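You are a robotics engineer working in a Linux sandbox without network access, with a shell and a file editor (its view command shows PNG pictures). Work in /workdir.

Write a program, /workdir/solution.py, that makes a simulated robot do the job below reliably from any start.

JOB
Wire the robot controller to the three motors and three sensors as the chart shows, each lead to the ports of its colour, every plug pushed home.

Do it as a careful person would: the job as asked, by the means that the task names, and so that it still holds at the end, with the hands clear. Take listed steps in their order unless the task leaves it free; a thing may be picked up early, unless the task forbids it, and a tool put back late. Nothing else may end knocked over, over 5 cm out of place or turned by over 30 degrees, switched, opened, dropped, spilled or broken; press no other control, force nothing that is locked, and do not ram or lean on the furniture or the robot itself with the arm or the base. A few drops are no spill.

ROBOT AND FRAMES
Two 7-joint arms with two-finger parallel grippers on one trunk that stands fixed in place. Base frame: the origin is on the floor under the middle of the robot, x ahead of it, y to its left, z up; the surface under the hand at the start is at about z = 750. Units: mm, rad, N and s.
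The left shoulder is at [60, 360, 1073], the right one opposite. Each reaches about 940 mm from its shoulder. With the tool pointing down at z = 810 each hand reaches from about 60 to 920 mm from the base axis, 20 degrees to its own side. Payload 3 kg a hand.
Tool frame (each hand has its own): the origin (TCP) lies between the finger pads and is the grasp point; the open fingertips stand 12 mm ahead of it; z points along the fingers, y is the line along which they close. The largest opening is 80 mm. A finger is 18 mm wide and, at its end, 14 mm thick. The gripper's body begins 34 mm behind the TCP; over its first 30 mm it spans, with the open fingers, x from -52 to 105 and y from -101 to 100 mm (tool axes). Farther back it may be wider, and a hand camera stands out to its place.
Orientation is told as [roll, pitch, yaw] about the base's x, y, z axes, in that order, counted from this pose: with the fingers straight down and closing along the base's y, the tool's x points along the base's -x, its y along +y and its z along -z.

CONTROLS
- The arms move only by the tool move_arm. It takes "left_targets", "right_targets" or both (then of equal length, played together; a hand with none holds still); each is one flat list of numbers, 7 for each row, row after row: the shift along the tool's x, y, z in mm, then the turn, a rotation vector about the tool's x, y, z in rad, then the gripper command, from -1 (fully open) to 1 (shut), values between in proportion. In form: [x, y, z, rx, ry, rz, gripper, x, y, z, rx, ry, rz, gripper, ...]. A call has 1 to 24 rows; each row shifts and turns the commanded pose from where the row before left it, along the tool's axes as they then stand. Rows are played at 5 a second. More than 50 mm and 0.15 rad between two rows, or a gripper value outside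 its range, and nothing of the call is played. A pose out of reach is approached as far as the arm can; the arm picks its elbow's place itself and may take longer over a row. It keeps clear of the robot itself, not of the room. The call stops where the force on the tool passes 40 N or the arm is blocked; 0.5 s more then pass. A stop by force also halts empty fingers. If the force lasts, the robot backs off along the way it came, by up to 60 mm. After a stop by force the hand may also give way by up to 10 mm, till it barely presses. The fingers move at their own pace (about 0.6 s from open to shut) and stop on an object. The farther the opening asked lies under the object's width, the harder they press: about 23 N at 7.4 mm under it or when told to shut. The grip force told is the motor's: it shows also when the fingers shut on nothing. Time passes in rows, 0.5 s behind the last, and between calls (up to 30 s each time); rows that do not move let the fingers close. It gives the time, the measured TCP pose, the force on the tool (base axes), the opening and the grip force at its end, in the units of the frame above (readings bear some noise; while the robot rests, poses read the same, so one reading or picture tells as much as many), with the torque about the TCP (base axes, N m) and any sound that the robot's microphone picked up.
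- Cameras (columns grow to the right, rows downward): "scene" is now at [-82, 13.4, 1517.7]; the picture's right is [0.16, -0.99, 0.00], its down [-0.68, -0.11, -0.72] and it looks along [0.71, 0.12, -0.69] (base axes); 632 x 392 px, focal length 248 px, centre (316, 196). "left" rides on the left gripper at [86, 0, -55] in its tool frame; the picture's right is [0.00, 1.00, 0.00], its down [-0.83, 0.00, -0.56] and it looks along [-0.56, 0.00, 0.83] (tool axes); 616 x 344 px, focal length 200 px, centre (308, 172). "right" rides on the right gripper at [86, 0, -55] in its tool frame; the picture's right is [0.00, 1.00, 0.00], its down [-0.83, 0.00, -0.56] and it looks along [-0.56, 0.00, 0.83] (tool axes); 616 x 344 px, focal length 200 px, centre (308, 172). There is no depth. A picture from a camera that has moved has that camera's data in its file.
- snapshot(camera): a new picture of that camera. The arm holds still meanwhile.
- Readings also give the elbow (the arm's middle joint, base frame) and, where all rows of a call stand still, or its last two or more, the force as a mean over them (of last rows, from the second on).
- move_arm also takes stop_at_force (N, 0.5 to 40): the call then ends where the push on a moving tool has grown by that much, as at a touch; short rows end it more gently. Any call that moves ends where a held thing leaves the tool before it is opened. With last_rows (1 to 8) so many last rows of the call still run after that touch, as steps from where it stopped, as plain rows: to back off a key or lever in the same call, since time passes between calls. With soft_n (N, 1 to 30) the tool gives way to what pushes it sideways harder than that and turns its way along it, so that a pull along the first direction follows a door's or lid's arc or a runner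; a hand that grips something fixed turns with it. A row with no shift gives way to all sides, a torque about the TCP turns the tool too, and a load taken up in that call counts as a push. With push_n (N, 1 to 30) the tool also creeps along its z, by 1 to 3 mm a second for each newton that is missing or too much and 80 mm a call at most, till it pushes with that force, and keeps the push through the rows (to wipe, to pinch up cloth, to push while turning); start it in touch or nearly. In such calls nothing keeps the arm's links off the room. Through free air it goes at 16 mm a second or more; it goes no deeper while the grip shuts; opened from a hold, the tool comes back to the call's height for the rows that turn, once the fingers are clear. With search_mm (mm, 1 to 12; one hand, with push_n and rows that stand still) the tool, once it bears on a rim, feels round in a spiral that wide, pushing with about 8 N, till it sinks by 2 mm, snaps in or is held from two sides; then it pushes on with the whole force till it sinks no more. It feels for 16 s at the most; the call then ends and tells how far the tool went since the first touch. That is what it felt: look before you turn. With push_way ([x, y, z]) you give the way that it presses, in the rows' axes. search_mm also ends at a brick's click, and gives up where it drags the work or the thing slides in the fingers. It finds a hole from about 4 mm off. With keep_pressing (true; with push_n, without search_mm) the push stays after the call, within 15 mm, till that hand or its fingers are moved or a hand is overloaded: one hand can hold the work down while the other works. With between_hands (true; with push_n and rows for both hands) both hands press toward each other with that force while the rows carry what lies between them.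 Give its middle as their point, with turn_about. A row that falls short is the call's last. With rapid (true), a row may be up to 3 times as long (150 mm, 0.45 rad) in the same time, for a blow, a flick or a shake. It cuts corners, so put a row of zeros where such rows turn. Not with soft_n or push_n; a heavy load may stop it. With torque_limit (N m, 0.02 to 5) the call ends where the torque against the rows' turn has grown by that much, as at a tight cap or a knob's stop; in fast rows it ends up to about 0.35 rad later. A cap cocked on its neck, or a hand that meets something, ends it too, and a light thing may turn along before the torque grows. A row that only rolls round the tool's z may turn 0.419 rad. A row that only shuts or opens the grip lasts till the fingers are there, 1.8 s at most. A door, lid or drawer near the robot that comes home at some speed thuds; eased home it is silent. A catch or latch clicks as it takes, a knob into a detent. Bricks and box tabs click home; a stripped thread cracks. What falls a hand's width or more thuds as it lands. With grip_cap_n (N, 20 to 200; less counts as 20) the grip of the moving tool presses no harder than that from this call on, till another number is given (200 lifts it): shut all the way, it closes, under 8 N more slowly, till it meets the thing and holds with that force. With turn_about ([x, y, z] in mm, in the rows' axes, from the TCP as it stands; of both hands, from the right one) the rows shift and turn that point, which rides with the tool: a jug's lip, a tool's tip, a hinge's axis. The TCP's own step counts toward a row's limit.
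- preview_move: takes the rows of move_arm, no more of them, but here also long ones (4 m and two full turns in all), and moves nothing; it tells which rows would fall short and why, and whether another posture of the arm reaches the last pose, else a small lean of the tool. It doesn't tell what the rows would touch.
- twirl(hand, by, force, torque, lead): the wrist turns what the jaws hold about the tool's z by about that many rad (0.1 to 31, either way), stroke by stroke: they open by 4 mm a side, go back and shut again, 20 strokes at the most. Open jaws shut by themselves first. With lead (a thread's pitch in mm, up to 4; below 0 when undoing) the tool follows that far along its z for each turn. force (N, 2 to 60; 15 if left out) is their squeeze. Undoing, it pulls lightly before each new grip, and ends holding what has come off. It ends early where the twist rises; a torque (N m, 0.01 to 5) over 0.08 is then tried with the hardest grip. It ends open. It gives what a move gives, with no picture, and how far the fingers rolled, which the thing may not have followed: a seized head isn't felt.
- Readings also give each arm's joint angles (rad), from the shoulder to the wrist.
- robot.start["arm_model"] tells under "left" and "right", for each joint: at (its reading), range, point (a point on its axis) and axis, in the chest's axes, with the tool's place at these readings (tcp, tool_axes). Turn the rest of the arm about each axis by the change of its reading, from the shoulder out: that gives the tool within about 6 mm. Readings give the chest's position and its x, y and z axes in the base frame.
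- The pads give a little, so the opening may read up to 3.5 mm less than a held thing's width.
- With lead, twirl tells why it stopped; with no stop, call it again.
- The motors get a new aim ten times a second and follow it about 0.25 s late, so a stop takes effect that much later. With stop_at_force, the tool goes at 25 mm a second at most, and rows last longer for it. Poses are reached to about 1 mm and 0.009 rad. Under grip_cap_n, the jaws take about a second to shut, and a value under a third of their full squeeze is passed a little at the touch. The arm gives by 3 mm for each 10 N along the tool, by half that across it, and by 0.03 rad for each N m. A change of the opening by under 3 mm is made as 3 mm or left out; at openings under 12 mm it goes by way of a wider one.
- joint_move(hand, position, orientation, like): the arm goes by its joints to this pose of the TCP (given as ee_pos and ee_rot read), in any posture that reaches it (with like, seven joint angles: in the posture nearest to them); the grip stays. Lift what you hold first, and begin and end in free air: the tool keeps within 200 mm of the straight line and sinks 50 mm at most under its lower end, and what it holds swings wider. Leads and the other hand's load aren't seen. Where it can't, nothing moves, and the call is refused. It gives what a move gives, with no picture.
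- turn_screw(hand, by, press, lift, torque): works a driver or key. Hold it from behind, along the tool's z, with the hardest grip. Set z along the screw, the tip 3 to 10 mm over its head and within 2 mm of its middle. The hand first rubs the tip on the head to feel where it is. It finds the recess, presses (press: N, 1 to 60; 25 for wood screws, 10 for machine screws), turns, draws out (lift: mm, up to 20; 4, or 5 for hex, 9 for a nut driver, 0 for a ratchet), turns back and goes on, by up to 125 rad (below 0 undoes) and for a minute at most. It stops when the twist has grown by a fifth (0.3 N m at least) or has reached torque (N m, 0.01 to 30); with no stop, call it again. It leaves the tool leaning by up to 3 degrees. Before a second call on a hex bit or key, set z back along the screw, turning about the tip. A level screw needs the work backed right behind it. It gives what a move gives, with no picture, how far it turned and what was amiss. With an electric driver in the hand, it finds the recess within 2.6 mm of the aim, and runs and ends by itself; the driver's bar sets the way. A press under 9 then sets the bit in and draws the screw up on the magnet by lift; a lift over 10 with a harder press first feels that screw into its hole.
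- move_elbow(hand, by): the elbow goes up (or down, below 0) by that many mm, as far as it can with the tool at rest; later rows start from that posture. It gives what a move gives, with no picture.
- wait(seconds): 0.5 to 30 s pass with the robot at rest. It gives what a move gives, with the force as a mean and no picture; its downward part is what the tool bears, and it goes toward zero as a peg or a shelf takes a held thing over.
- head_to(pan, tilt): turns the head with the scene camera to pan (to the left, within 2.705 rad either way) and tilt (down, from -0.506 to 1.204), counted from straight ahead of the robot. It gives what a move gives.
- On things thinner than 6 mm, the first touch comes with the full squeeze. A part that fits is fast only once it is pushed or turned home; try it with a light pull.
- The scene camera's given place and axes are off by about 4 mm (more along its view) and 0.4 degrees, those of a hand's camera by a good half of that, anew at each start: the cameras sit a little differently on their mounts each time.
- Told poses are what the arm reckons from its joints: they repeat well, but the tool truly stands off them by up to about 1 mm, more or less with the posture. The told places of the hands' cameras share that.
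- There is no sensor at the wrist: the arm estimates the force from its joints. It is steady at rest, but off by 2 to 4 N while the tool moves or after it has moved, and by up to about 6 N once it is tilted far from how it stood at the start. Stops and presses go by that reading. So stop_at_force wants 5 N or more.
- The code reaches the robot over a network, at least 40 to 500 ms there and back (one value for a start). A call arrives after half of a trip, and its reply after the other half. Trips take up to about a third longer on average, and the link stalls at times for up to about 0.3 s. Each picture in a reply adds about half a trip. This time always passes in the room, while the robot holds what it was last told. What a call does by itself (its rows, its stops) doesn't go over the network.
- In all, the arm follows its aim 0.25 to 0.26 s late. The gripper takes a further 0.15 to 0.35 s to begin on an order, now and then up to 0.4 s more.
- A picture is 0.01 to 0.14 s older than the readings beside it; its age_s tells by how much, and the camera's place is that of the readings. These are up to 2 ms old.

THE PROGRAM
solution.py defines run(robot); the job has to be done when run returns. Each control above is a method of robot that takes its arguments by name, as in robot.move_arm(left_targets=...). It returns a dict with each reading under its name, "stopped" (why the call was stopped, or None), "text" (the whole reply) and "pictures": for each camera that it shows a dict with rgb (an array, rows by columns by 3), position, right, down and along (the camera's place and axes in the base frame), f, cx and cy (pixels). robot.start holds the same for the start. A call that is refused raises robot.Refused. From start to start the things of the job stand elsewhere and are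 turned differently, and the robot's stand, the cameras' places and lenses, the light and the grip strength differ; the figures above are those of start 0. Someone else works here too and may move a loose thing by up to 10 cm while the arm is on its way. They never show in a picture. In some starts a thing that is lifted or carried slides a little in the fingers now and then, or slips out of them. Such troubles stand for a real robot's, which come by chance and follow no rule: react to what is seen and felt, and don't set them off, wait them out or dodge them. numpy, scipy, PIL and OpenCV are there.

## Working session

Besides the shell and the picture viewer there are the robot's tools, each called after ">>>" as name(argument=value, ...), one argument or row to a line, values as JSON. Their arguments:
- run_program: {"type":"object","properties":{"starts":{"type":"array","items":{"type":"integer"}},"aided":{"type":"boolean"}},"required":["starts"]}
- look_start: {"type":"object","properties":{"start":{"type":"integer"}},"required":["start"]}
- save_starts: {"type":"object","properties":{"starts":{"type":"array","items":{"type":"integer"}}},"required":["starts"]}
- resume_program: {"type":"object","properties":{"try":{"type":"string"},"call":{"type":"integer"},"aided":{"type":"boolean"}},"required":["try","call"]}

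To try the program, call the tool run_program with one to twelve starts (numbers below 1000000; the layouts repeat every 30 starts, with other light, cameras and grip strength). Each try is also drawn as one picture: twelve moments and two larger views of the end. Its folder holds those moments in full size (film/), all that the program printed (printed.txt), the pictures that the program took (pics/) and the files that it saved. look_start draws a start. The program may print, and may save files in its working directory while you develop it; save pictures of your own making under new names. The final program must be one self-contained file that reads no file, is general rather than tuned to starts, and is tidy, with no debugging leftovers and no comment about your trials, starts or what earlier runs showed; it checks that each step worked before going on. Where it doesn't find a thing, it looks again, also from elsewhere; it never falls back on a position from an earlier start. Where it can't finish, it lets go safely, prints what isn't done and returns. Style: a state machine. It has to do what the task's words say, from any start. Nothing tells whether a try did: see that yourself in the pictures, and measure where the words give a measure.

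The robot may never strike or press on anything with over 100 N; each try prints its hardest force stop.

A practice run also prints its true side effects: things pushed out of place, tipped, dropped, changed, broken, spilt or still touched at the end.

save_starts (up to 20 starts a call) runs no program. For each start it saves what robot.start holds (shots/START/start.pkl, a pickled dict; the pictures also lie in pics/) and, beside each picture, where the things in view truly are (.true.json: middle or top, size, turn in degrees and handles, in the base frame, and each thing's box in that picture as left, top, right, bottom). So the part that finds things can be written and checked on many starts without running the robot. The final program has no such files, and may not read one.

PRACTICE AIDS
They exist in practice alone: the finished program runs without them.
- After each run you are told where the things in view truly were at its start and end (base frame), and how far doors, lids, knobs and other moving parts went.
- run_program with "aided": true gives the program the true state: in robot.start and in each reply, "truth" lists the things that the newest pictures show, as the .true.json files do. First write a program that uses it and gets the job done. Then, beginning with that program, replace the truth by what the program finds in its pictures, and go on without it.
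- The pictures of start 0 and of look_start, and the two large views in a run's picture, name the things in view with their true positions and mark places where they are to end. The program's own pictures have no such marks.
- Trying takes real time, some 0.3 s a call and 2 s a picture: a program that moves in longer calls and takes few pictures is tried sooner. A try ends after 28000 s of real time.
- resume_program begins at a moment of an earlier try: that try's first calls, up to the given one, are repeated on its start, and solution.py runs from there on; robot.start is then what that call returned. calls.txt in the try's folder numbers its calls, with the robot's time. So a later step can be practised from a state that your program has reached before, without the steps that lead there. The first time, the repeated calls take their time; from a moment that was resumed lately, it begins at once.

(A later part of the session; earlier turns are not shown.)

```bash
cd /workdir && cat src/d_z_map.py src/f_plan.py
```

```text
# ---------------------------------------------------------------- the bench as last seen

CELL = 2.0
LEVELS = BENCH_Z + np.arange(2.5, 52, 3.0)
TRACE_STEP = 6.0


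def paint(image, pixels, value):
    """Fill the convex outline of the pixels."""
    cv2.fillConvexPoly(image, cv2.convexHull(np.round(pixels * 8).astype(np.int32)), value, shift=3)


def cable_tints(picture, plugs, panel):
    """A picture's cable colours, and for each pixel the height below which it can't tell of a cable."""
    red, yellow, blue = map(picture.tint, COLOURS)
    tints = cv2.dilate(np.dstack([red * (yellow < 0.2), yellow, blue]), np.ones((2, 2), np.uint8))
    shade = np.zeros(picture.hidden.shape, np.float32)
    things = [([panel], "blue", np.inf)]
    for plug in plugs:
        parts = [apply(plug.pose, part.points) for part in plug_shape(plug.kind, plug.colour)[1:]]
        things.append((parts, plug.colour, plug.pose[2, 3] + 4))
    for parts, colour, height in things:
        mask = np.zeros_like(picture.hidden)
        for points in parts:
            paint(mask, picture.project(points), 1)
        mask = cv2.dilate(mask, np.ones((5, 5), np.uint8)) > 0
        tints[mask, COLOURS.index(colour)] = 0
        shade[mask] = np.minimum(height, LEVELS[-1] + 1)
    return tints, shade


def in_port(plug, ports):
    return any(distance(plug.pose, port.seat(3)) < 13 for port in ports)


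class Scene:
    """The loose plugs and, carved out of several pictures, a map from above of each colour's cables."""

    def __init__(self, pictures, ports):
        face = np.mean([port.pose[0, 3] for port in ports])
        ys = [picture.place[1] for picture in pictures]
        window = (face - 400, face - 8), (min(ys) - 170, max(ys) + 170)
        self.corner = np.array(window)[:, 0]
        seated = [Plug(port.kind, port.colour, port.seat(), 1.0) for port in ports if port.filled]
        hanging = [port.hanging for port in ports if port.hanging and not port.filled]
        found = gather_plugs(pictures, window)
        sure = seated + hanging + [plug for plug in found if plug.score > SURE_SCORE and not in_port(plug, ports)]
        for lead in product(KINDS, COLOURS):
            if sum(plug[:2] == lead for plug in sure) < 2:
                found += hunt_plugs(*lead, pictures, window, sure)
        self.loose = distinct(hanging + [plug for plug in distinct(found, 0.2) if not in_port(plug, ports)], 0.2)
        self.plugs = self.loose + seated
        panel = np.vstack([apply(port.pose, box([0], (-28, 28), (-42, 42))) for port in ports if port.on_controller])
        self.cables = self.carve(pictures, window, panel)

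    def carve(self, pictures, window, panel):
        """For each colour and cell: the height at which a cable runs there; 0 where there is none."""
        cells = lattice(window, CELL, 0.0)
        pictures = [(picture, *cable_tints(picture, self.plugs, panel))
                    for picture in sorted(pictures, key=lambda picture: picture.place[0])]
        heights, number = np.zeros((2, len(COLOURS), *cells.shape[:2]), np.float32)
        for level in LEVELS:
            points = cells.reshape(-1, 3) + [0, 0, level]
            views, votes = np.zeros(len(points)), np.zeros((len(points), len(COLOURS)))
            for picture, tints, shade in pictures:
                pixels = picture.project(points)
                tinted = picture.read(tints, pixels + 0.5) > 0.35
                telling = picture.shows(points) & (level > picture.read(shade, pixels))
                keep = ~telling | tinted.any(axis=1)
                points, views, votes = points[keep], (views + telling)[keep], (votes + tinted * telling[:, None])[keep]
            found, colours = np.nonzero((votes >= 2) & (votes > 0.5 * views[:, None]))
            index = (colours, *np.round(self.cells(points[found])).astype(int).T)
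            heights[index] += level - BENCH_Z
            number[index] += 1
        return dict(zip(COLOURS, heights / np.maximum(number, 1)))

    def cells(self, points):
        return (points[..., :2] - self.corner) / CELL

    def read(self, layer, points):
        return Picture.read(layer, self.cells(points)[..., ::-1])

    def trace(self, plug):
        """Points along a plug's cable, from its boot on, for as far as it can be followed."""
        own = cv2.GaussianBlur(np.sign(self.cables[plug.colour]), None, 1.2)
        crossing = 0.4 * cv2.GaussianBlur(np.sign(sum(self.cables.values())), None, 1.2)
        ground = np.maximum(np.minimum(own, 0.8), crossing)
        paths = apply(plug.pose, [[[BODY[plug.kind][0] - 12, 0, 0]]])
        yaws, scores, bends = np.array([angles(plug.pose)[2] + np.pi]), np.zeros(1), np.linspace(-0.36, 0.36, 7)
        for _ in range(32):
            yaws = (yaws[:, None] + bends).ravel()
            paths = np.repeat(paths, len(bends), axis=0)
            paths = np.concatenate([paths, paths[:, -1:] + TRACE_STEP * direction(yaws)[:, None]], axis=1)
            scores = (scores[:, None] - 2 * bends ** 2).ravel() + self.read(ground, paths[:, -1])
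            best = np.argsort(-scores)[:150]
            paths, yaws, scores = paths[best], yaws[best], scores[best]
        return paths[0, :np.argmax(np.cumsum(self.read(own, paths[0]) - 0.15)) + 1]

    def obstacles(self, plug, path):
        """A map of the heights of all but this plug and the stretch of its cable along the path."""
        layer = self.cables[plug.colour].copy()
        line = np.vstack([apply(plug.pose, [NOSE, 0, 0]), path])
        cv2.polylines(layer, [np.round(self.cells(line)[:, ::-1]).astype(np.int32)], False, 0, 7)
        paint(layer, self.cells(apply(plug.pose, box((-26, 30), (-13, 13), [0])))[:, ::-1], 0)
        layer = np.max([layer] + [self.cables[colour] for colour in COLOURS if colour != plug.colour], axis=0)
        for other in self.plugs:
            if other is not plug:
                for part in plug_shape(other.kind, other.colour)[1:]:
                    paint(layer, self.cells(apply(other.pose, part.points))[:, ::-1], other.pose[2, 3] + 5 - BENCH_Z)
        return layer


# ---------------------------------------------------------------- ways to take a plug

RIG_HEIGHT = 100.0
LEG = 220.0
FLOOR = BENCH_Z + 1.2
OVER_CABLES = BENCH_Z + 5.6
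TRACK_STEP = 3.0
FLAT = np.radians(3)
MOST_YAW = 2.1
MOST_CLEARINGS = 3
SIDESTEPS = (0, 14, -14, 22, -22, 30, -30, 40, -40)
HAND_HULL = np.vstack([box(np.linspace(-20, 20, 9), np.linspace(-100, 100, 41), [-34]),
                       box((-52, -40, -28), (-15, 0, 15), [-47])])

# The fingers land at way[0], slide on to way[-1], shut, and draw the plug back by retreat.
# Then the hand lays it down at goal or, where there is no goal, takes it to the port.
Plan = namedtuple("Plan", "cost plug port arm opening way retreat goal")


def resting(plug):
    """The pose in which the jaws will hold a plug: unrolled, and flat if it lies on the bench."""
    (x, y, z), (_, pitch, yaw) = plug.pose[:3, 3], angles(plug.pose)
    if z < PLUG_Z + 2.5:
        z, pitch = PLUG_Z, 0.0
    return frame([x, y, z], euler(0, pitch, yaw))


def grasp_pose(point, floor, yaw, lean):
    """The hand over a point, its fingertips at the height of floor."""
    return hand_pose([point[0], point[1], floor + 9 * np.sin(lean) + 12 * np.cos(lean)], yaw, lean)


def heading(hand):
    """The yaw of what the hand would hold."""
    return np.arctan2(-hand[0, 1], hand[1, 1])


def gripped(pose, hand):
    """Where a plug at this pose lies once the jaws have shut on it: midway between them and square to them."""
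    ahead, offset = direction(heading(hand)), (pose - hand)[:3, 3]
    return frame(hand[:3, 3] + (offset @ ahead) * ahead + [0, 0, offset[2]], euler(0, angles(pose)[1], heading(hand)))


def left_at(seat, places, yaws):
    """Where plugs come to rest whose other ends are wired at a seat.

    The stiff lead pushes them on till they are out from before it.
    """
    lines = (places - seat)[:, None] + np.arange(0, 400, 4.0)[:, None] * direction(yaws)[:, None]
    free = (np.abs(lines[..., 1]) > 40 - 0.6 * lines[..., 0]) | (lines[..., 0] > -25)
    rests = lines[np.arange(len(lines)), free.argmax(axis=1)]
    return seat + rests * np.minimum(1, 260 / np.linalg.norm(rests, axis=1, keepdims=True))


def rig_clearance(pose, opening, ports, with_plugs=True):
    """The least gap between the hand and the rig with the plugs that are in it."""
    to_rig = invert(min(ports, key=lambda port: distance(port.pose, pose)).pose)
    points = apply(to_rig @ pose, np.vstack([HAND_HULL] + finger_parts(opening)))
    left, right = (apply(to_rig, port.pose[:3, 3])[1] for port in (ports[0], ports[-1]))
    gap = np.max([-points[:, 0], points[:, 1] - left - 40, right - 40 - points[:, 1],
                  points[:, 2] + PORT_Z - BENCH_Z - RIG_HEIGHT], axis=0).min()
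    for port in ports:
        if port.filled and with_plugs and distance(port.pose, pose) < 170:
            offset = points - apply(to_rig, port.pose[:3, 3])
            for length, radius in ((29, 10), (45, 4)):
                nearest = np.clip(offset[:, :1], -length, 0) * [1, 0, 0]
                gap = min(gap, np.linalg.norm(offset - nearest, axis=1).min() - radius)
    return gap


class Planner:
    """The ways to get one loose plug nearer to its port.

    The track is a line from ahead of the nose through the plug and on along its cable. The fingers
    land astride it where there is room, or beside it and step over it, and then slide along it.
    Both push other leads out of the way.
    """

    def __init__(self, scene, plug, port, ports, arms, earlier):
        self.scene, self.plug, self.port, self.ports, self.arms = scene, plug, port, ports, arms
        self.earlier = [plan for plan in earlier if plan.port is port]
        self.mate = next(other for other in ports if other is not port and (other.kind, other.colour) == plug[:2])
        self.side = np.sign((port.pose - self.mate.pose)[1, 3])
        self.pose = resting(plug)
        self.place, self.yaw, self.width = self.pose[:3, 3], angles(self.pose)[2], WIDTH[plug.kind]
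        self.middle = np.mean([other.pose[1, 3] for other in ports])
        self.wing = np.sign((port.pose + self.mate.pose)[1, 3] / 2 - self.middle)
        self.outward, self.away = self.from_middle(self.pose), port.pose[0, 3] - self.place[0]
        self.span = max(self.from_middle(port.pose), self.from_middle(self.mate.pose))
        self.bend = self.place - LEG * direction(self.yaw)
        self.aim = None
        self.path = scene.trace(plug)
        self.heights = scene.obstacles(plug, self.path)
        line = np.vstack([apply(self.pose, [[60, 0, 0], [0, 0, 0]]), self.path])
        line = np.vstack([line, line[-1] + 90 * (line[-1] - line[-2]) / np.linalg.norm(line[-1] - line[-2])])
        lengths = np.r_[0, np.cumsum(np.linalg.norm(np.diff(line, axis=0), axis=1))] - 60
        self.backs = np.arange(-45, max(lengths[-2] - 9, 75), TRACK_STEP)
        ahead, self.track, behind = (np.transpose([np.interp(self.backs + k, lengths, axis) for axis in line.T])
                                     for k in (-12, 0, 12))
        self.yaws = np.unwrap(np.arctan2(*(ahead - behind).T[1::-1]))
        self.tops = self.track[:, 2] + np.interp(self.backs, (24, 27, 42, 72), (9.5, 5, 4, 1))
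        self.landings, self.places = cache(self.landings), cache(self.places)

    def from_middle(self, pose):
        """How far a pose lies from the rig's middle, toward the side of this lead's motor or sensor."""
        return self.wing * (pose[1, 3] - self.middle)

    def would_weave(self, aim):
        """Whether the way to the aim would take the plug from under another lead over a second stretch of that lead."""
        near, way = self.track[(self.backs > -NOSE) & (self.backs < 70)], np.linspace(self.place, aim, 100)
        beyond = np.linalg.norm(way - self.place, axis=1) > 30
        return any(self.scene.read(layer, near).max() > 7 and (self.scene.read(layer, way) * beyond).any()
                   for colour, layer in self.scene.cables.items() if colour != self.plug.colour)

    def set_aim(self, outward):
        """Have the plug swung that far outward about the lead's bend, clear of the rig and the bench's edge."""
        y, face = np.clip(self.middle + self.wing * outward, -590, 590), self.port.pose[0, 3]
        x = self.bend[0] + np.sqrt(max(LEG ** 2 - (y - self.bend[1]) ** 2, 0))
        aim = np.array([np.clip(x, face - 190, face - 100), y, self.place[2]])
        if sum(plan.goal is not None for plan in self.earlier) < MOST_CLEARINGS and not self.would_weave(aim):
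            self.aim = aim

    def crowding(self, points, yaws, opening, floor, ceiling=np.inf, margin=0.0):
        """How much is in the fingers' way at these points, between two heights: about 1 for a cable under a finger."""
        side = opening / 2 + 15 + margin
        footprint = box(np.arange(-9 - margin, 12.1 + margin, 1.5), np.linspace(-side, side, int(side / 0.75)), [0])
        ahead, aside, _ = footprint.T[..., None]
        forward, leftward = direction(yaws)[..., None, :], direction(yaws + np.pi / 2)[..., None, :]
        spots = points[:, None] + ahead * forward + aside * leftward
        share = self.scene.read(np.sign(self.heights), spots).T
        height = BENCH_Z + self.scene.read(self.heights, spots).T / np.maximum(share, 1e-3)
        share = share * ramp(height - floor, -1.5, 1.5) * ramp(ceiling - height, -3, 3)
        return np.where(np.abs(aside[:, 0]) < opening / 2, 2.0, 1.0) @ share / 45

    def landings(self, opening, floor):
        """For each sidestep and each point of the track: how hard it is to get the fingers astride it there."""
        beneath = self.crowding(self.track, self.yaws, opening, floor, self.tops + 3)
        leftward = direction(self.yaws + np.pi / 2)
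        beside = [self.crowding(self.track + side * leftward, self.yaws, opening, self.tops)
                  + beneath + 0.1 + 0.003 * abs(side) for side in SIDESTEPS[1:]]
        return np.array([self.crowding(self.track, self.yaws, opening, floor)] + beside)

    def dragging(self, point, shifts):
        """How far the fingers would drag other leads, on each of these shifts from a point."""
        lengths = np.linalg.norm(shifts, axis=1)
        along = shifts / np.maximum(lengths, 1)[:, None]
        ahead, aside, _ = box(np.arange(15, 210, 2.0), np.linspace(-18, 18, 7), [0]).T[..., None]
        spots = point + ahead[..., None] * along + aside[..., None] * np.cross([0, 0, 1], along)
        met = self.scene.read(np.sign(self.heights), spots) * np.maximum(lengths + 18 - ahead, 0)
        return met.sum(axis=0) / 28

    def repeats(self, points, end, moving):
        """How often the fingers have landed (end 0) or shut (end -1) at these points of the bench or of the lead."""
        def near(pose):
            return np.linalg.norm((points - pose[:3, 3])[..., :2], axis=-1) < 15

        return sum(np.maximum(near(plan.way[end]), 0.5 * near(self.pose @ invert(resting(plan.plug)) @ plan.way[end]))
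                   for plan in self.earlier if (plan.goal is not None) == moving)

    def strain(self, arm, *poses):
        """How ill the arm is suited to these poses."""
        margin = min(arm.margin(pose) for pose in poses)
        across = max(-arm.sign * pose[1, 3] for pose in poses)
        tries = sum(plan.arm is arm for plan in self.earlier)
        return np.inf if margin < 6 else 0.3 * ramp(margin, 40, 6) + 0.4 * ramp(across, 0, 300) + 0.05 * min(tries, 4)

    def clear(self, opening, *poses):
        """Whether the hand keeps off the rig at all these poses."""
        return all(rig_clearance(pose, opening, self.ports) > 3 for pose in poses)

    def approach(self, index, floor, yaw, lean, moving):
        """The best (cost, opening, way, retreat) for fingers that are to shut at that index of the track, or None."""
        grip = grasp_pose(self.track[index], floor, yaw, lean)
        swept, length = np.cumsum(self.landings(self.width + 8, FLOOR)[0]), np.abs(self.backs - self.backs[index])
        slide = 0.2 + 0.01 * np.abs(swept - swept[index]) + 0.003 * length + 0.02 * np.maximum(length - 60, 0)
        toward_edge = ramp(self.away + 2 * length, 270, 330) * (not self.mate.filled)
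        slide += (0.2 + 3 * toward_edge) * (self.backs < 0)
        thickness = np.where((self.backs > -37) & (self.backs < 28), self.width, 11.0)
        skew = abs(np.sin(yaw - self.yaws[index]))
        thickness[index] += 20 * skew
        openings = (16, self.width + 5, self.width + 8, self.width + 12, self.width + 18)
        costs = np.array([np.where(length > 0, 2.5 * self.landings(opening, FLOOR) + slide,
                                   2.5 * self.landings(opening, floor))
                          + np.interp(opening - thickness, (4.9, 5, 12, 30), (99, 0.14, 0, 0.1))
                          for opening in openings])
        costs += 0.3 * self.repeats(self.track, 0, moving)
        half_turns = np.pi * np.round((yaw - self.yaws[index]) / np.pi)
        strip = self.track[:, None] + np.outer((-6, 0, 6), direction(self.yaw + np.pi / 2))
        covered = (self.scene.read(self.heights, strip).max(axis=1) > 7) & (self.backs > -NOSE - 6)
        for choice, tilt in product(np.argsort(costs, axis=None)[:200], (FLAT, lean)):
            wide, step, start = np.unravel_index(choice, costs.shape)
            stops = range(start, index, 4 if start < index else -4)
            way = [grasp_pose(self.track[k], FLOOR, self.yaws[k] + half_turns, tilt) for k in stops] + [grip]
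            if step:
                over = shifted(way[0], [0, 0, self.tops[start] - (FLOOR if stops else floor)])
                way = [shifted(over, SIDESTEPS[step] * direction(self.yaws[start] + np.pi / 2)), over] + way
            if self.clear(max(openings[wide], self.width + 8) if way[1:] else openings[wide], *way[-2:], way[0]):
                riding = self.backs[covered & (self.backs < (0 if step else self.backs[start] + 10))]
                retreat = np.clip(riding.max() + NOSE + 12, 20, 70) if riding.size and not moving else 0.0
                cost = costs.flat[choice] + 0.004 * retreat + 0.3 * (tilt > FLAT) + skew
                cost += 0.6 * self.repeats(self.track[index], -1, moving)
                return cost, openings[wide], way, retreat * -direction(self.yaw)
        return None

    def direct(self):
        """Plans that take the plug by its body to the port."""
        if abs(self.yaw) > MOST_YAW or self.plug.kind == "motor" and abs(np.sin(angles(self.plug.pose)[0])) > 0.65:
            return
        on_body = np.flatnonzero((self.backs >= 3) & (self.backs <= 9))
        for index, high in product(on_body, (False, True) if self.plug.kind == "motor" else (False,)):
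            floor = max(self.track[index, 2] - 6.3, OVER_CABLES if high else FLOOR)
            options = []
            for skew in (0.0, 0.15, 0.3, 0.45):
                yaw = self.yaw - np.sign(self.yaw) * min(skew, abs(self.yaw))
                for lean in np.radians([13, 18, 22, 25]):
                    grip = grasp_pose(self.track[index], floor, yaw, lean)
                    pushed = self.port.seat() @ invert(gripped(self.pose, grip)) @ grip
                    if (self.clear(self.width + 5 + 20 * skew, grip)
                            and rig_clearance(pushed, self.width, self.ports, False) > 3):
                        beyond = shifted(pushed, [6, 0, 0])
                        options += [(self.strain(arm, grip, beyond) + abs(lean - 0.31), yaw, lean, arm)
                                    for arm in self.arms]
                if any(option[0] < np.inf for option in options):
                    break
            cost, yaw, lean, arm = min(options, key=lambda option: option[0], default=(np.inf, None, None, None))
            found = cost < np.inf and self.approach(index, floor, yaw, lean, False)
            if found:
                cost = cost + found[0] + 0.02 * (self.backs[index] - 3) + 0.3 * high
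                yield Plan(cost, self.plug, self.port, arm, *found[1:], None)

    def places(self):
        """Shifts and turns of the plug on the bench, and how badly it would lie after each.

        A lead that is wired at one end keeps its bend in front of that port; its free leg swings about the bend.
        """
        if self.aim is None:
            around = direction(np.linspace(0, 2 * np.pi, 24, endpoint=False))
            shifts = np.vstack([far * around for far in range(30, 196, 15)])
        else:
            shifts = self.aim - self.place + box(range(-45, 31, 15), range(-16, 25, 8), [0]) * [1, self.wing, 1]
        seat, rests = self.mate.seat()[:3, 3], self.place + shifts
        ahead, aside, _ = (rests - seat).T
        if self.mate.filled:
            yaws = np.arctan2(aside, ahead + LEG)
            rests = left_at(seat, rests, yaws + 0.2 * self.side)
            costs = (2.5 * ramp(self.side * aside, 30, -10) + 4 * ramp(np.hypot(ahead, aside), 260, 380)
                     + 0.6 * ramp(np.abs(yaws), 1.0, 1.6))
        elif self.aim is not None:
            yaws = np.clip(np.arctan2(*(rests - self.bend).T[1::-1]), -0.9, 0.9)
            costs = np.linalg.norm((rests - self.aim) * [0.015, 0.04, 0], axis=1)
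        else:
            yaws = np.full(len(shifts), np.clip(self.yaw, -0.9, 0.9))
            costs = 0.5 * ramp(self.side * shifts @ direction(self.yaw + np.pi / 2), 55, 0)
        turns = np.clip(yaws - self.yaw, -1.2, 1.2)
        costs += (4.5 * ramp(seat[0] - rests[:, 0], 115, 15) * (self.aim is None) + 3 * ramp(-ahead, 180, 260)
                  + 0.002 * np.linalg.norm(shifts, axis=1))
        costs += sum(self.crowding(rests, self.yaw + turns, self.width + 12, FLOOR, margin=margin) / 4
                     for margin in (0, 6, 14))
        pushed = grasp_pose(self.port.seat(-3)[:3, 3], PORT_Z - 6.3, 0.0, 0.38)
        able = [arm for arm in self.arms if arm.margin(pushed) > 6] or self.arms
        grips = [grasp_pose(rest, FLOOR, self.yaw + turn, 0.38) for rest, turn in zip(rests, turns)]
        return shifts, turns, costs + [4 * ramp(max(arm.margin(grip) for arm in able), 30, -90) for grip in grips]

    def motion(self, point, slack):
        """The best (cost, motion) for fingers that hold the lead at a point, with that much cable up to the plug.

        Such a cable can pull the plug along, but the longer it is the less it can push it sideways.
        """
        shifts, turns, costs = self.places()
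        offset = (point - self.place) * [1, 1, 0]
        swung = Rotation.from_rotvec(np.outer(turns, [0, 0, 1])).apply(offset)
        pulls = shifts + swung - offset - 0.3 * slack * direction(self.yaw + turns)
        back = offset / max(np.linalg.norm(offset), 1)
        sway = np.linalg.norm(shifts - np.outer(np.maximum(shifts @ back, 0), back), axis=1)
        costs = costs + sway * slack ** 2 / 6e5 + 0.008 * slack + 0.02 * self.dragging(point, pulls)
        best = costs.argmin()
        return costs[best], frame(point + pulls[best], euler(yaw=turns[best])) @ frame(-point)

    def moves(self):
        """Plans that take the plug, or its cable as near to it as may be, and lay it down in a better place."""
        for index in np.flatnonzero((self.backs == 6) | (self.backs >= 24) & (self.backs % 12 == 0)):
            point, slack = self.track[index], max(self.backs[index] - 24, 0)
            trouble, motion = self.motion(point, slack)
            floor = max(point[2] - 6.3, FLOOR) if slack < 30 else BENCH_Z + 0.7
            options = []
            for lean, skew in product((FLAT, 0.3), (0, -0.4, 0.4)):
                yaw = (self.yaws[index] + np.pi / 2) % np.pi - np.pi / 2 + skew
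                grip = grasp_pose(point, floor, yaw, lean)
                if self.clear(self.width + 5, grip, motion @ grip):
                    awkward = abs(skew) / 2 + lean * slack / 30
                    options += [(self.strain(arm, grip, motion @ grip) + awkward, yaw, lean, arm) for arm in self.arms]
            cost, yaw, lean, arm = min(options, key=lambda option: option[0], default=(np.inf, None, None, None))
            found = cost < np.inf and self.approach(index, floor, yaw, lean, True)
            if found:
                cost = 1.5 + 0.7 * trouble + cost + found[0]
                yield Plan(cost, self.plug, self.port, arm, *found[1:], motion @ found[2][-1])

    def best(self):
        """The cheapest plan, or None."""
        plans = list(self.direct()) if self.aim is None else []
        if all(plan.cost > 1.5 for plan in plans):
            plans += self.moves()
        return min(plans, key=lambda plan: plan.cost, default=None)


# ---------------------------------------------------------------- the order of the plugs

def clear_loop(first, later):
    """Give aims farther outward to the plugs of later leads that would lie under or in the first lead's loop."""
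    free = first.span + 25
    for planner in later:
        if planner.outward + 0.2 * max(planner.away - 70, 0) < free:
            planner.set_aim(free + 20)
            free += 48


def agenda(planners):
    """The plugs, each with a rank: the lower, the sooner it should be seen to.

    Leads are wired one by one from the rig's middle outward, once their loops have room. The first end
    is the one whose port is farther from the other plug, which the stiff lead would else push against the rig.
    """
    planners = sorted(planners, key=lambda planner: not planner.port.on_controller)
    leads = [[planner for planner in planners if planner.plug[:2] == lead] for lead in product(KINDS, COLOURS)]
    leads = sorted(filter(None, leads), key=lambda ends: (not ends[0].mate.filled, min(end.outward for end in ends)))
    for first, *_ in leads[:1]:
        if not any(port.filled and first.from_middle(port.pose) > first.span - 20 for port in first.ports):
            later = [end for ends in leads[1:] for end in ends if end.wing == first.wing and not end.mate.filled]
            clear_loop(first, later)
    clearing = [end for ends in leads for end in ends if end.aim is not None][::-1]
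    ranks = [(3 * index, planner) for index, planner in enumerate(clearing)]
    for index, ends in enumerate(leads):
        costs = [6 * ramp(other.side * (other.place[1] - end.port.pose[1, 3]), 140, 40)
                 for end, other in zip(ends, ends[::-1])]
        rank = 3 * len(clearing) + 6 * index + 4
        ranks += [(rank + cost - min(costs), end) for cost, end in zip(costs, ends) if end.aim is None]
    return ranks
```

```bash
cd /workdir && cat src/g_job.py
```

```text
# ---------------------------------------------------------------- the job

class State(Enum):
    CALIBRATE = auto()
    FIND_RIG = auto()
    SURVEY = auto()
    CHOOSE = auto()
    APPROACH = auto()
    GRASP = auto()
    MOVE_ASIDE = auto()
    CARRY = auto()
    INSERT = auto()
    SEAT = auto()
    PRESS = auto()
    RELEASE = auto()
    PUT_BACK = auto()
    LET_GO = auto()
    INSPECT = auto()
    FINISH = auto()
    DONE = auto()


HOVER = 55.0
TRAVEL_Z = BENCH_Z + 130
STATION_PITCH = 80.0
SEATING_FORCE = 20.0
ARM_STIFFNESS = 3.3
ALL_COLUMNS = range(-6, 7)
MOST_ROUNDS = 60
MOST_SEARCHES = 3
AFTER_REFUSAL = {State.CALIBRATE: State.FIND_RIG, State.FIND_RIG: State.FINISH, State.GRASP: State.LET_GO,
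                 State.MOVE_ASIDE: State.LET_GO, State.CARRY: State.PUT_BACK, State.INSERT: State.PUT_BACK,
                 State.PUT_BACK: State.LET_GO, State.SEAT: State.RELEASE, State.PRESS: State.RELEASE,
                 State.FINISH: State.DONE}


class Wiring:
    """The state machine: each state is a method that returns the next state."""

    def __init__(self, robot):
        self.robot = robot
        self.arms = [Arm(robot, "left"), Arm(robot, "right")]
        self.ports = []
        self.earlier = []
        self.rounds = self.searches = 0
        self.columns = set(ALL_COLUMNS)
        self.scene = self.planner = self.plan = self.port = self.held = None

    def run(self):
        state = State.CALIBRATE
        while state is not State.DONE:
            try:
                state = getattr(self, state.name.lower())()
            except self.robot.Refused as refusal:
                print(f"A call was refused: {refusal}")
                state = AFTER_REFUSAL.get(state, State.SURVEY)

    # ---- helpers

    def all_settled(self):
        return all(port.settled() for port in self.ports)

    def popped(self):
        """Whether a plug was heard to pop out of its port since this was last asked."""
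        return sum(arm.take_pops() for arm in self.arms) > 0

    def use(self, arm):
        """Make this the working arm, with the other out of its way."""
        for other in self.arms:
            if other is not arm:
                other.park()
        self.arm = arm
        return arm

    def arm_for(self, pose):
        """The working arm if it gets there with ease, else the better placed one."""
        if self.arm.margin(pose) > 15 and self.arm.sign * pose[1, 3] > -150:
            return self.arm
        return max(self.arms, key=lambda arm: arm.margin(pose))

    def look_from(self, pose, arm=None):
        """A picture taken with an open hand at that pose."""
        arm = self.use(arm or self.arm_for(pose))
        arm.move(arm.above(TRAVEL_Z), pose, opening=WIDE)
        return arm.look()

    def station(self, column):
        """A place to look at the bench from; the columns count to the left from the rig's middle."""
        away, lean = ((215, -8), (125, 4), (260, 8), (160, -14), (110, 12))[column % 2 + self.searches]
        x, y, _ = np.mean([port.pose[:3, 3] for port in self.ports], axis=0) + [-away, STATION_PITCH * column, 0]
        return hand_pose([x, y, BENCH_Z + 175], 0, np.radians(lean))

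    def columns_over(self, poses):
        """The columns from which all that lies between these poses is well seen."""
        places = [(pose - self.station(0))[1, 3] / STATION_PITCH for pose in poses]
        return set(range(int(np.floor(min(places) - 0.6)), int(np.ceil(max(places) + 0.6)) + 1)) if places else set()

    def take_stock(self, pictures):
        """Read from the pictures which ports hold plugs and where the other plugs lie."""
        for port in self.ports:
            if min(abs(picture.place[1] - port.pose[1, 3]) for picture in pictures) < 50:
                port.check(pictures, 2.3)
        self.scene = Scene(pictures, self.ports)
        self.columns |= self.columns_over([plug.pose for plug in self.scene.loose])
        if sum(plug.score > 0.3 for plug in self.scene.plugs) < len(self.ports):
            self.columns |= set(range(-8, 9))

    def planners(self):
        """One for each loose plug, paired with a free port of its kind and colour so that the lead's ends don't cross.

        A plug that lies on top of its fellow, or may hide it, gets the farther port, which is wired first.
        """
        planners = []
        for lead in product(KINDS, COLOURS):
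            ports = [port for port in self.ports if (port.kind, port.colour) == lead and not port.filled]
            plugs = [plug for plug in self.scene.loose if plug[:2] == lead][:len(ports)]
            if plugs:
                ports.sort(key=lambda port: -distance(port.pose, plugs[0].pose))
                x, y, _ = sum(plug.pose[:3, 0] for plug in plugs)
                toward = np.sign((ports[0].pose - ports[-1].pose)[1, 3]) * direction(np.arctan2(y, x + 0.5) + np.pi / 2)
                plugs.sort(key=lambda plug: -plug.pose[:3, 3] @ (toward + [0, 0, 1.5]))
            for plug, port in zip(plugs, ports):
                planners.append(Planner(self.scene, plug, port, self.ports, self.arms, self.earlier))
        return planners

    def hover(self, arm, pose, opening):
        """Bring the arm over a pose; True if it got there."""
        high, over = shifted(pose, [0, 0, max(HOVER, TRAVEL_Z - pose[2, 3])]), shifted(pose, [0, 0, HOVER])
        for _ in range(2):
            self.use(arm).move(arm.above(TRAVEL_Z), high, over, opening=opening)
            if distance(arm.pose, over) < 4:
                return True
            arm.park()
        return False

    def land(self, pose, opening):
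        """Bring the open fingers down to the pose; True if nothing kept them from it."""
        arm = self.arm
        arm.move(shifted(pose, [0, 0, HOVER - 5]), opening=opening, step=20)
        if arm.move(shifted(pose, [0, 0, 22]), step=5, touch=8):
            arm.move(pose, step=2, touch=8)
        return distance(arm.pose, pose) < 6

    def find_again(self, spread, reaches):
        """The planned plug's resting pose, from a fresh picture; None if it is not there."""
        plug = self.plan.plug
        seen = fit_plug(plug.kind, plug.colour, plug.pose, [self.arm.look()], spread, reaches)
        before = resting(plug)
        now = frame([*seen.pose[:2, 3], before[2, 3]], euler(0, angles(before)[1], angles(seen.pose)[2]))
        return now if seen.score > min(0.25, plug.score / 2) else None

    def better_place(self):
        """The hand's pose that lays the planned plug in a better place; None if the hand has no room there."""
        goal = self.planner.motion(self.plan.plug.pose[:3, 3], 0)[1] @ self.plan.way[-1]
        return goal if self.planner.clear(self.planner.width + 8, goal) else None

    def push(self, pose, force):
        """Push slowly toward a pose up to that force; True if the plug snapped home."""
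        self.arm.move(pose, step=max(1.0, distance(self.arm.pose, pose) / 23.9), touch=force)
        if "snap" in self.arm.heard:
            self.port.filled = self.port.home = True
        return self.port.home

    def sight(self):
        """Look at the held plug and its port; gives the port's pose as this arm sees it, or None."""
        arm, port = self.arm, self.port
        picture = arm.look()
        plug = fit_plug(port.kind, port.colour, picture.tool @ self.held, [picture],
                        [4, 0.5, 3, 0.02, 0.1, 0.01], (7, 6, 5, 4, 3, 2, 2))
        label = fit(label_shape(port.colour), port.pose, [picture], [2, 3, 2, 1e-4, 1e-4, 1e-4], (7, 5, 3, 2))
        if plug.score < 0.3 or label.support < 0.4:
            return None
        self.held = invert(picture.tool) @ plug.pose
        return arm.pose @ invert(picture.tool) @ label.pose

    def aim(self, rise):
        """Line the plug up just before its port; gives the pose to push along, or None."""
        for _ in range(4):
            target = self.sight()
            if target is None:
                return None
            target = shifted(target, [0, 0, rise])
            if rig_clearance(self.port.seat() @ invert(self.held), self.arm.opening, self.ports, False) < 0:
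                return None
            ready = target @ frame([-NOSE - 4, 0, 0])
            error = untwist(invert(ready) @ self.arm.pose @ self.held)
            if abs(error[0]) < 3 and np.hypot(*error[1:3]) < 0.8 and np.linalg.norm(error[3:]) < 0.025:
                return target
            self.arm.move(ready @ invert(self.held), step=4, touch=10)
        return target if np.linalg.norm(error[:3]) < 2.5 else None

    # ---- states

    def calibrate(self):
        """Find how each camera sits on its hand."""
        for arm in self.arms:
            found = find_mount(Picture(self.robot.start["pictures"][arm.side], MOUNT, arm.opening))
            if found.support < 0.7:
                picture = self.look_from(hand_pose([540, 250 * arm.sign, BENCH_Z + 190]), arm)
                found = max(found, find_mount(picture), key=lambda result: result.support)
            arm.mount = found.pose
        return State.FIND_RIG

    def find_rig(self):
        """Find the twelve ports by their labels, from more places as long as one is missing."""
        pictures = []
        for x, ys in ((570, (330, 90)), (610, (210, -20, 450)), (520, (270, 30))):
            for arm, y in product(self.arms[::-1], ys):
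                pictures.append(self.look_from(hand_pose([x, y * arm.sign, BENCH_Z + 190], 0, np.radians(25)), arm))
            self.ports = find_ports(pictures) or []
            if self.ports:
                return State.SURVEY
        return State.FINISH

    def survey(self):
        """Look over the part of the bench where work is left, and farther if a plug is not there or pops out."""
        self.rounds += 1
        if self.rounds > MOST_ROUNDS:
            return State.FINISH
        for arm in self.arms:
            arm.unwind()
        if self.searches:
            self.columns |= set(ALL_COLUMNS)
        pictures = {}
        while self.columns - pictures.keys() and not self.all_settled():
            column = min(self.columns - pictures.keys(), key=lambda column: -self.arm.sign * column)
            pictures[column] = self.look_from(self.station(column))
            if self.popped():
                pictures = {}
                self.columns |= set(ALL_COLUMNS)
            elif self.columns <= pictures.keys():
                self.take_stock(list(pictures.values()))
        return State.INSPECT if self.all_settled() else State.CHOOSE

    def choose(self):
        """Pick the next plug to press home, to move aside or to wire."""
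        for port in self.ports:
            if port.filled and not port.settled():
                self.port = port
                return State.PRESS
        options = []
        for rank, planner in agenda(self.planners()):
            plan = planner.best() if all(rank < option[0] for option in options) else None
            if plan:
                options.append((rank + plan.cost, plan, planner))
        if not options:
            self.searches += 1
            return State.SURVEY if self.searches <= MOST_SEARCHES else State.FINISH
        _, self.plan, self.planner = min(options, key=lambda option: option[0])
        self.port, self.searches = self.plan.port, 0
        self.earlier.append(self.plan)
        pending = [plug.pose for plug in self.scene.loose] + [port.pose for port in self.ports if not port.home]
        self.columns = self.columns_over(pending if self.plan.goal is None else pending + [self.plan.goal])
        return State.APPROACH

    def approach(self):
        """Go over the plug, see that it is still there, and correct the plan by what is seen."""
        plan = self.plan
        if not self.hover(plan.arm, plan.way[-1], WIDTH[plan.plug.kind] + 22):
            return State.SURVEY
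        if distance(plan.way[-1], plan.plug.pose) < 45:
            before, now = resting(plan.plug), self.find_again([2, 3, 1, 0.1, 0.05, 0.1], (7, 5, 4, 3, 2))
            if now is None or distance(now, before) > 8:
                return State.SURVEY
            change = now @ invert(before)
            way = [shifted(pose, (now - before)[:3, 3]) for pose in plan.way[:-1]] + [change @ plan.way[-1]]
            self.plan = plan._replace(way=way, plug=plan.plug._replace(pose=change @ plan.plug.pose))
        return State.GRASP

    def grasp(self):
        """Shut the fingers on the plug. Where they catch only its nose or boot, that will do to move it aside."""
        arm, plan = self.arm, self.plan
        width, pose, grip = WIDTH[plan.plug.kind], resting(plan.plug), plan.way[-1]
        if not self.land(plan.way[0], plan.opening):
            return State.LET_GO
        if len(plan.way) > 1:
            arm.grip(max(plan.opening, width + 8))
            arm.move(*plan.way[1:], step=3, touch=10)
            now = self.find_again([8, 2, 2, 0.1, 0.1, 0.1], (12, 9, 7, 5, 4, 3, 2)) if plan.goal is None else None
            if now is not None:
                pose, grip = now, shifted(grip, (now - pose)[:3, 3])
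                if rig_clearance(grip, arm.opening, self.ports) > 1:
                    arm.move(grip, step=3, touch=10)
        arm.grip(SHUT)
        if plan.goal is not None:
            return State.MOVE_ASIDE if arm.opening > 1.5 else State.LET_GO
        if 5 < arm.opening < width - 2:
            self.plan = plan._replace(goal=self.better_place())
            return State.LET_GO if self.plan.goal is None else State.MOVE_ASIDE
        self.held = invert(arm.pose) @ gripped(pose, arm.pose)
        if not -2 < arm.opening - width < 0.8 or distance(arm.pose, grip) > 6:
            return State.LET_GO
        return State.INSERT if distance(pose, self.port.seat()) < 25 else State.CARRY

    def move_aside(self):
        """Lay a plug that can't be wired as it lies in a better place."""
        arm, plan = self.arm, self.plan
        start = arm.pose
        if not arm.move(shifted(start, [0, 0, 10]), shifted(plan.goal, [0, 0, 10]), step=4, touch=7):
            arm.move(shifted(arm.pose, (start - arm.pose)[:3, 3] * [0.15, 0.15, 0]), step=4)
        arm.move(shifted(arm.pose, [0, 0, (start - arm.pose)[2, 3] + 1]), step=3, touch=8)
        return State.LET_GO

    def carry(self):
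        """Draw the plug out from under what lies on it, go sideways to open the lead's bend, then go to the port."""
        arm = self.arm
        entry = self.port.seat(28) @ invert(self.held)
        over = shifted(entry, [0, 0, 28])
        back = shifted(arm.pose, self.plan.retreat + [0, 0, 4])
        low = shifted(back, [min(0.0, (entry - back)[0, 3] - 25), 0, 0])
        high = shifted(low, [0, 0, (over - low)[2, 3]])
        abreast = shifted(over, [0.7 * (low - over)[0, 3], 0, 0])
        arrived = arm.move(shifted(arm.pose, [0, 0, 4]), back, low, high, abreast, over, entry, step=20, touch=14)
        return State.INSERT if arrived else State.PUT_BACK

    def insert(self):
        """Push the plug in till it snaps home. Where it doesn't, draw back and aim anew, a little higher or lower."""
        arm = self.arm
        for rise in (0.0, 1.2, -1.2):
            target = self.aim(rise)
            if target is None:
                break
            for force in (20, 30):
                if self.push(target @ frame([-HOME + 10, 0, 0]) @ invert(self.held), force):
                    return State.SEAT
                if apply(invert(target) @ arm.pose @ self.held, [NOSE, 0, 0])[0] < 5 or arm.opening < 5:
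                    break
            arm.move(target @ frame([-NOSE - 8, 0, 0]) @ invert(self.held), step=4)
        return State.PUT_BACK

    def seat(self):
        """The snap can come before the plug is all the way in: push on firmly till it bears on its stop."""
        arm, way = self.arm, self.port.pose[:3, 0]
        self.port.presses = 0
        for _ in range(2):
            missing = SEATING_FORCE + arm.force @ way
            if missing < 4:
                break
            arm.move(shifted(arm.pose, way * missing / ARM_STIFFNESS), step=1, touch=30)
        return State.RELEASE

    def press(self):
        """Push on the shoulders of a plug that is in its port but may not be home."""
        port = self.port
        port.presses += 1
        for lean in np.radians([5, 13, 20]):
            behind = hand_pose([BODY[port.kind][0] - 23, 0, 8], 0, lean)
            arm = self.arm_for(port.seat(-20) @ behind)
            if arm.margin(port.seat(-20) @ behind) > 6:
                break
        if not self.hover(arm, port.seat() @ behind, 22):
            return State.SURVEY
        label = fit(label_shape(port.colour), port.pose, [arm.look()], [2, 3, 2, 1e-4, 1e-4, 1e-4], (7, 5, 3, 2))
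        start = (label.pose if label.support > 0.4 else port.pose) @ frame([-HOME, 0, 0]) @ behind
        if self.land(start, 20):
            arm.grip(10)
            if not self.push(shifted(start, 32 * port.pose[:3, 0]), 30):
                port.home = bool(arm.stopped) and distance(arm.pose, start) > 9
        return State.RELEASE

    def release(self):
        """Ease off the push, open, and leave the plug upward and backward."""
        arm, way = self.arm, self.port.pose[:3, 0]
        for _ in range(3):
            push = -arm.force @ way
            if push < 4:
                break
            arm.move(shifted(arm.pose, -way * push / 4))
        arm.grip(max(arm.opening + 3.5, 16))
        arm.move(shifted(arm.pose, [0, 0, 22]), shifted(arm.pose, -20 * way + [0, 0, 60]), step=8)
        return State.SURVEY

    def put_back(self):
        """Lay the plug down if it is still in the hand: where it was, or aside if it has dragged its fellow there."""
        arm = self.arm
        if arm.opening > 5:
            aside = None if self.planner.mate.filled else self.better_place()
            grip = self.plan.way[-1] if aside is None else aside
            height = max(arm.pose[2, 3], PORT_Z + 35)
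            out = shifted(arm.pose, [min(0.0, (self.port.seat(30) - arm.pose)[0, 3]), 0, 0])
            spot = shifted(grip, [min(0.0, (self.port.seat(60) - grip)[0, 3]), 0, 0])
            arm.move(out, *(shifted(pose, [0, 0, height - pose[2, 3]]) for pose in (out, spot)), step=20, touch=14)
            arm.move(shifted(arm.pose, [0, 0, (spot - arm.pose)[2, 3] + 1]), step=3, touch=8)
        return State.LET_GO

    def let_go(self):
        """Open and rise, giving way toward the rig so that no wired lead stays taut round the fingers."""
        arm = self.arm
        arm.grip(max(WIDTH[self.port.kind] + 8, arm.opening))
        for touch in (6, 6, 9, 14):
            low = arm.above(BENCH_Z + 32)
            slack = shifted(low, [np.clip(rig_clearance(low, arm.opening, self.ports) - 6, 0, 30), 0, 12])
            if arm.move(low, slack, shifted(slack, [0, 0, max(TRAVEL_Z - slack[2, 3], 0)]), step=5, touch=touch):
                break
        return State.SURVEY

    def inspect(self):
        """With all ports filled, look at each from close by: a tug on its lead can ease a plug out without a sound."""
        self.popped()
        ports = sorted(self.ports, key=lambda port: -self.arm.sign * port.pose[1, 3])
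        pictures = [self.look_from(hand_pose([port.pose[0, 3] - 30, port.pose[1, 3], TRAVEL_Z], 0, np.radians(15)))
                    for port in ports]
        for port in ports:
            port.check(pictures, 0.0)
        self.columns = set(ALL_COLUMNS)
        return State.FINISH if self.all_settled() and not self.popped() else State.SURVEY

    def finish(self):
        """Tell what is left undone, and take the hands clear."""
        if not self.ports:
            print("Not done: the controller, motors and sensors were not found.")
        for port in self.ports:
            if not port.home:
                print(f"Not done: the {port} is not pushed home.")
        for arm in self.arms:
            arm.park()
        return State.DONE


def run(robot):
    Wiring(robot).run()
```

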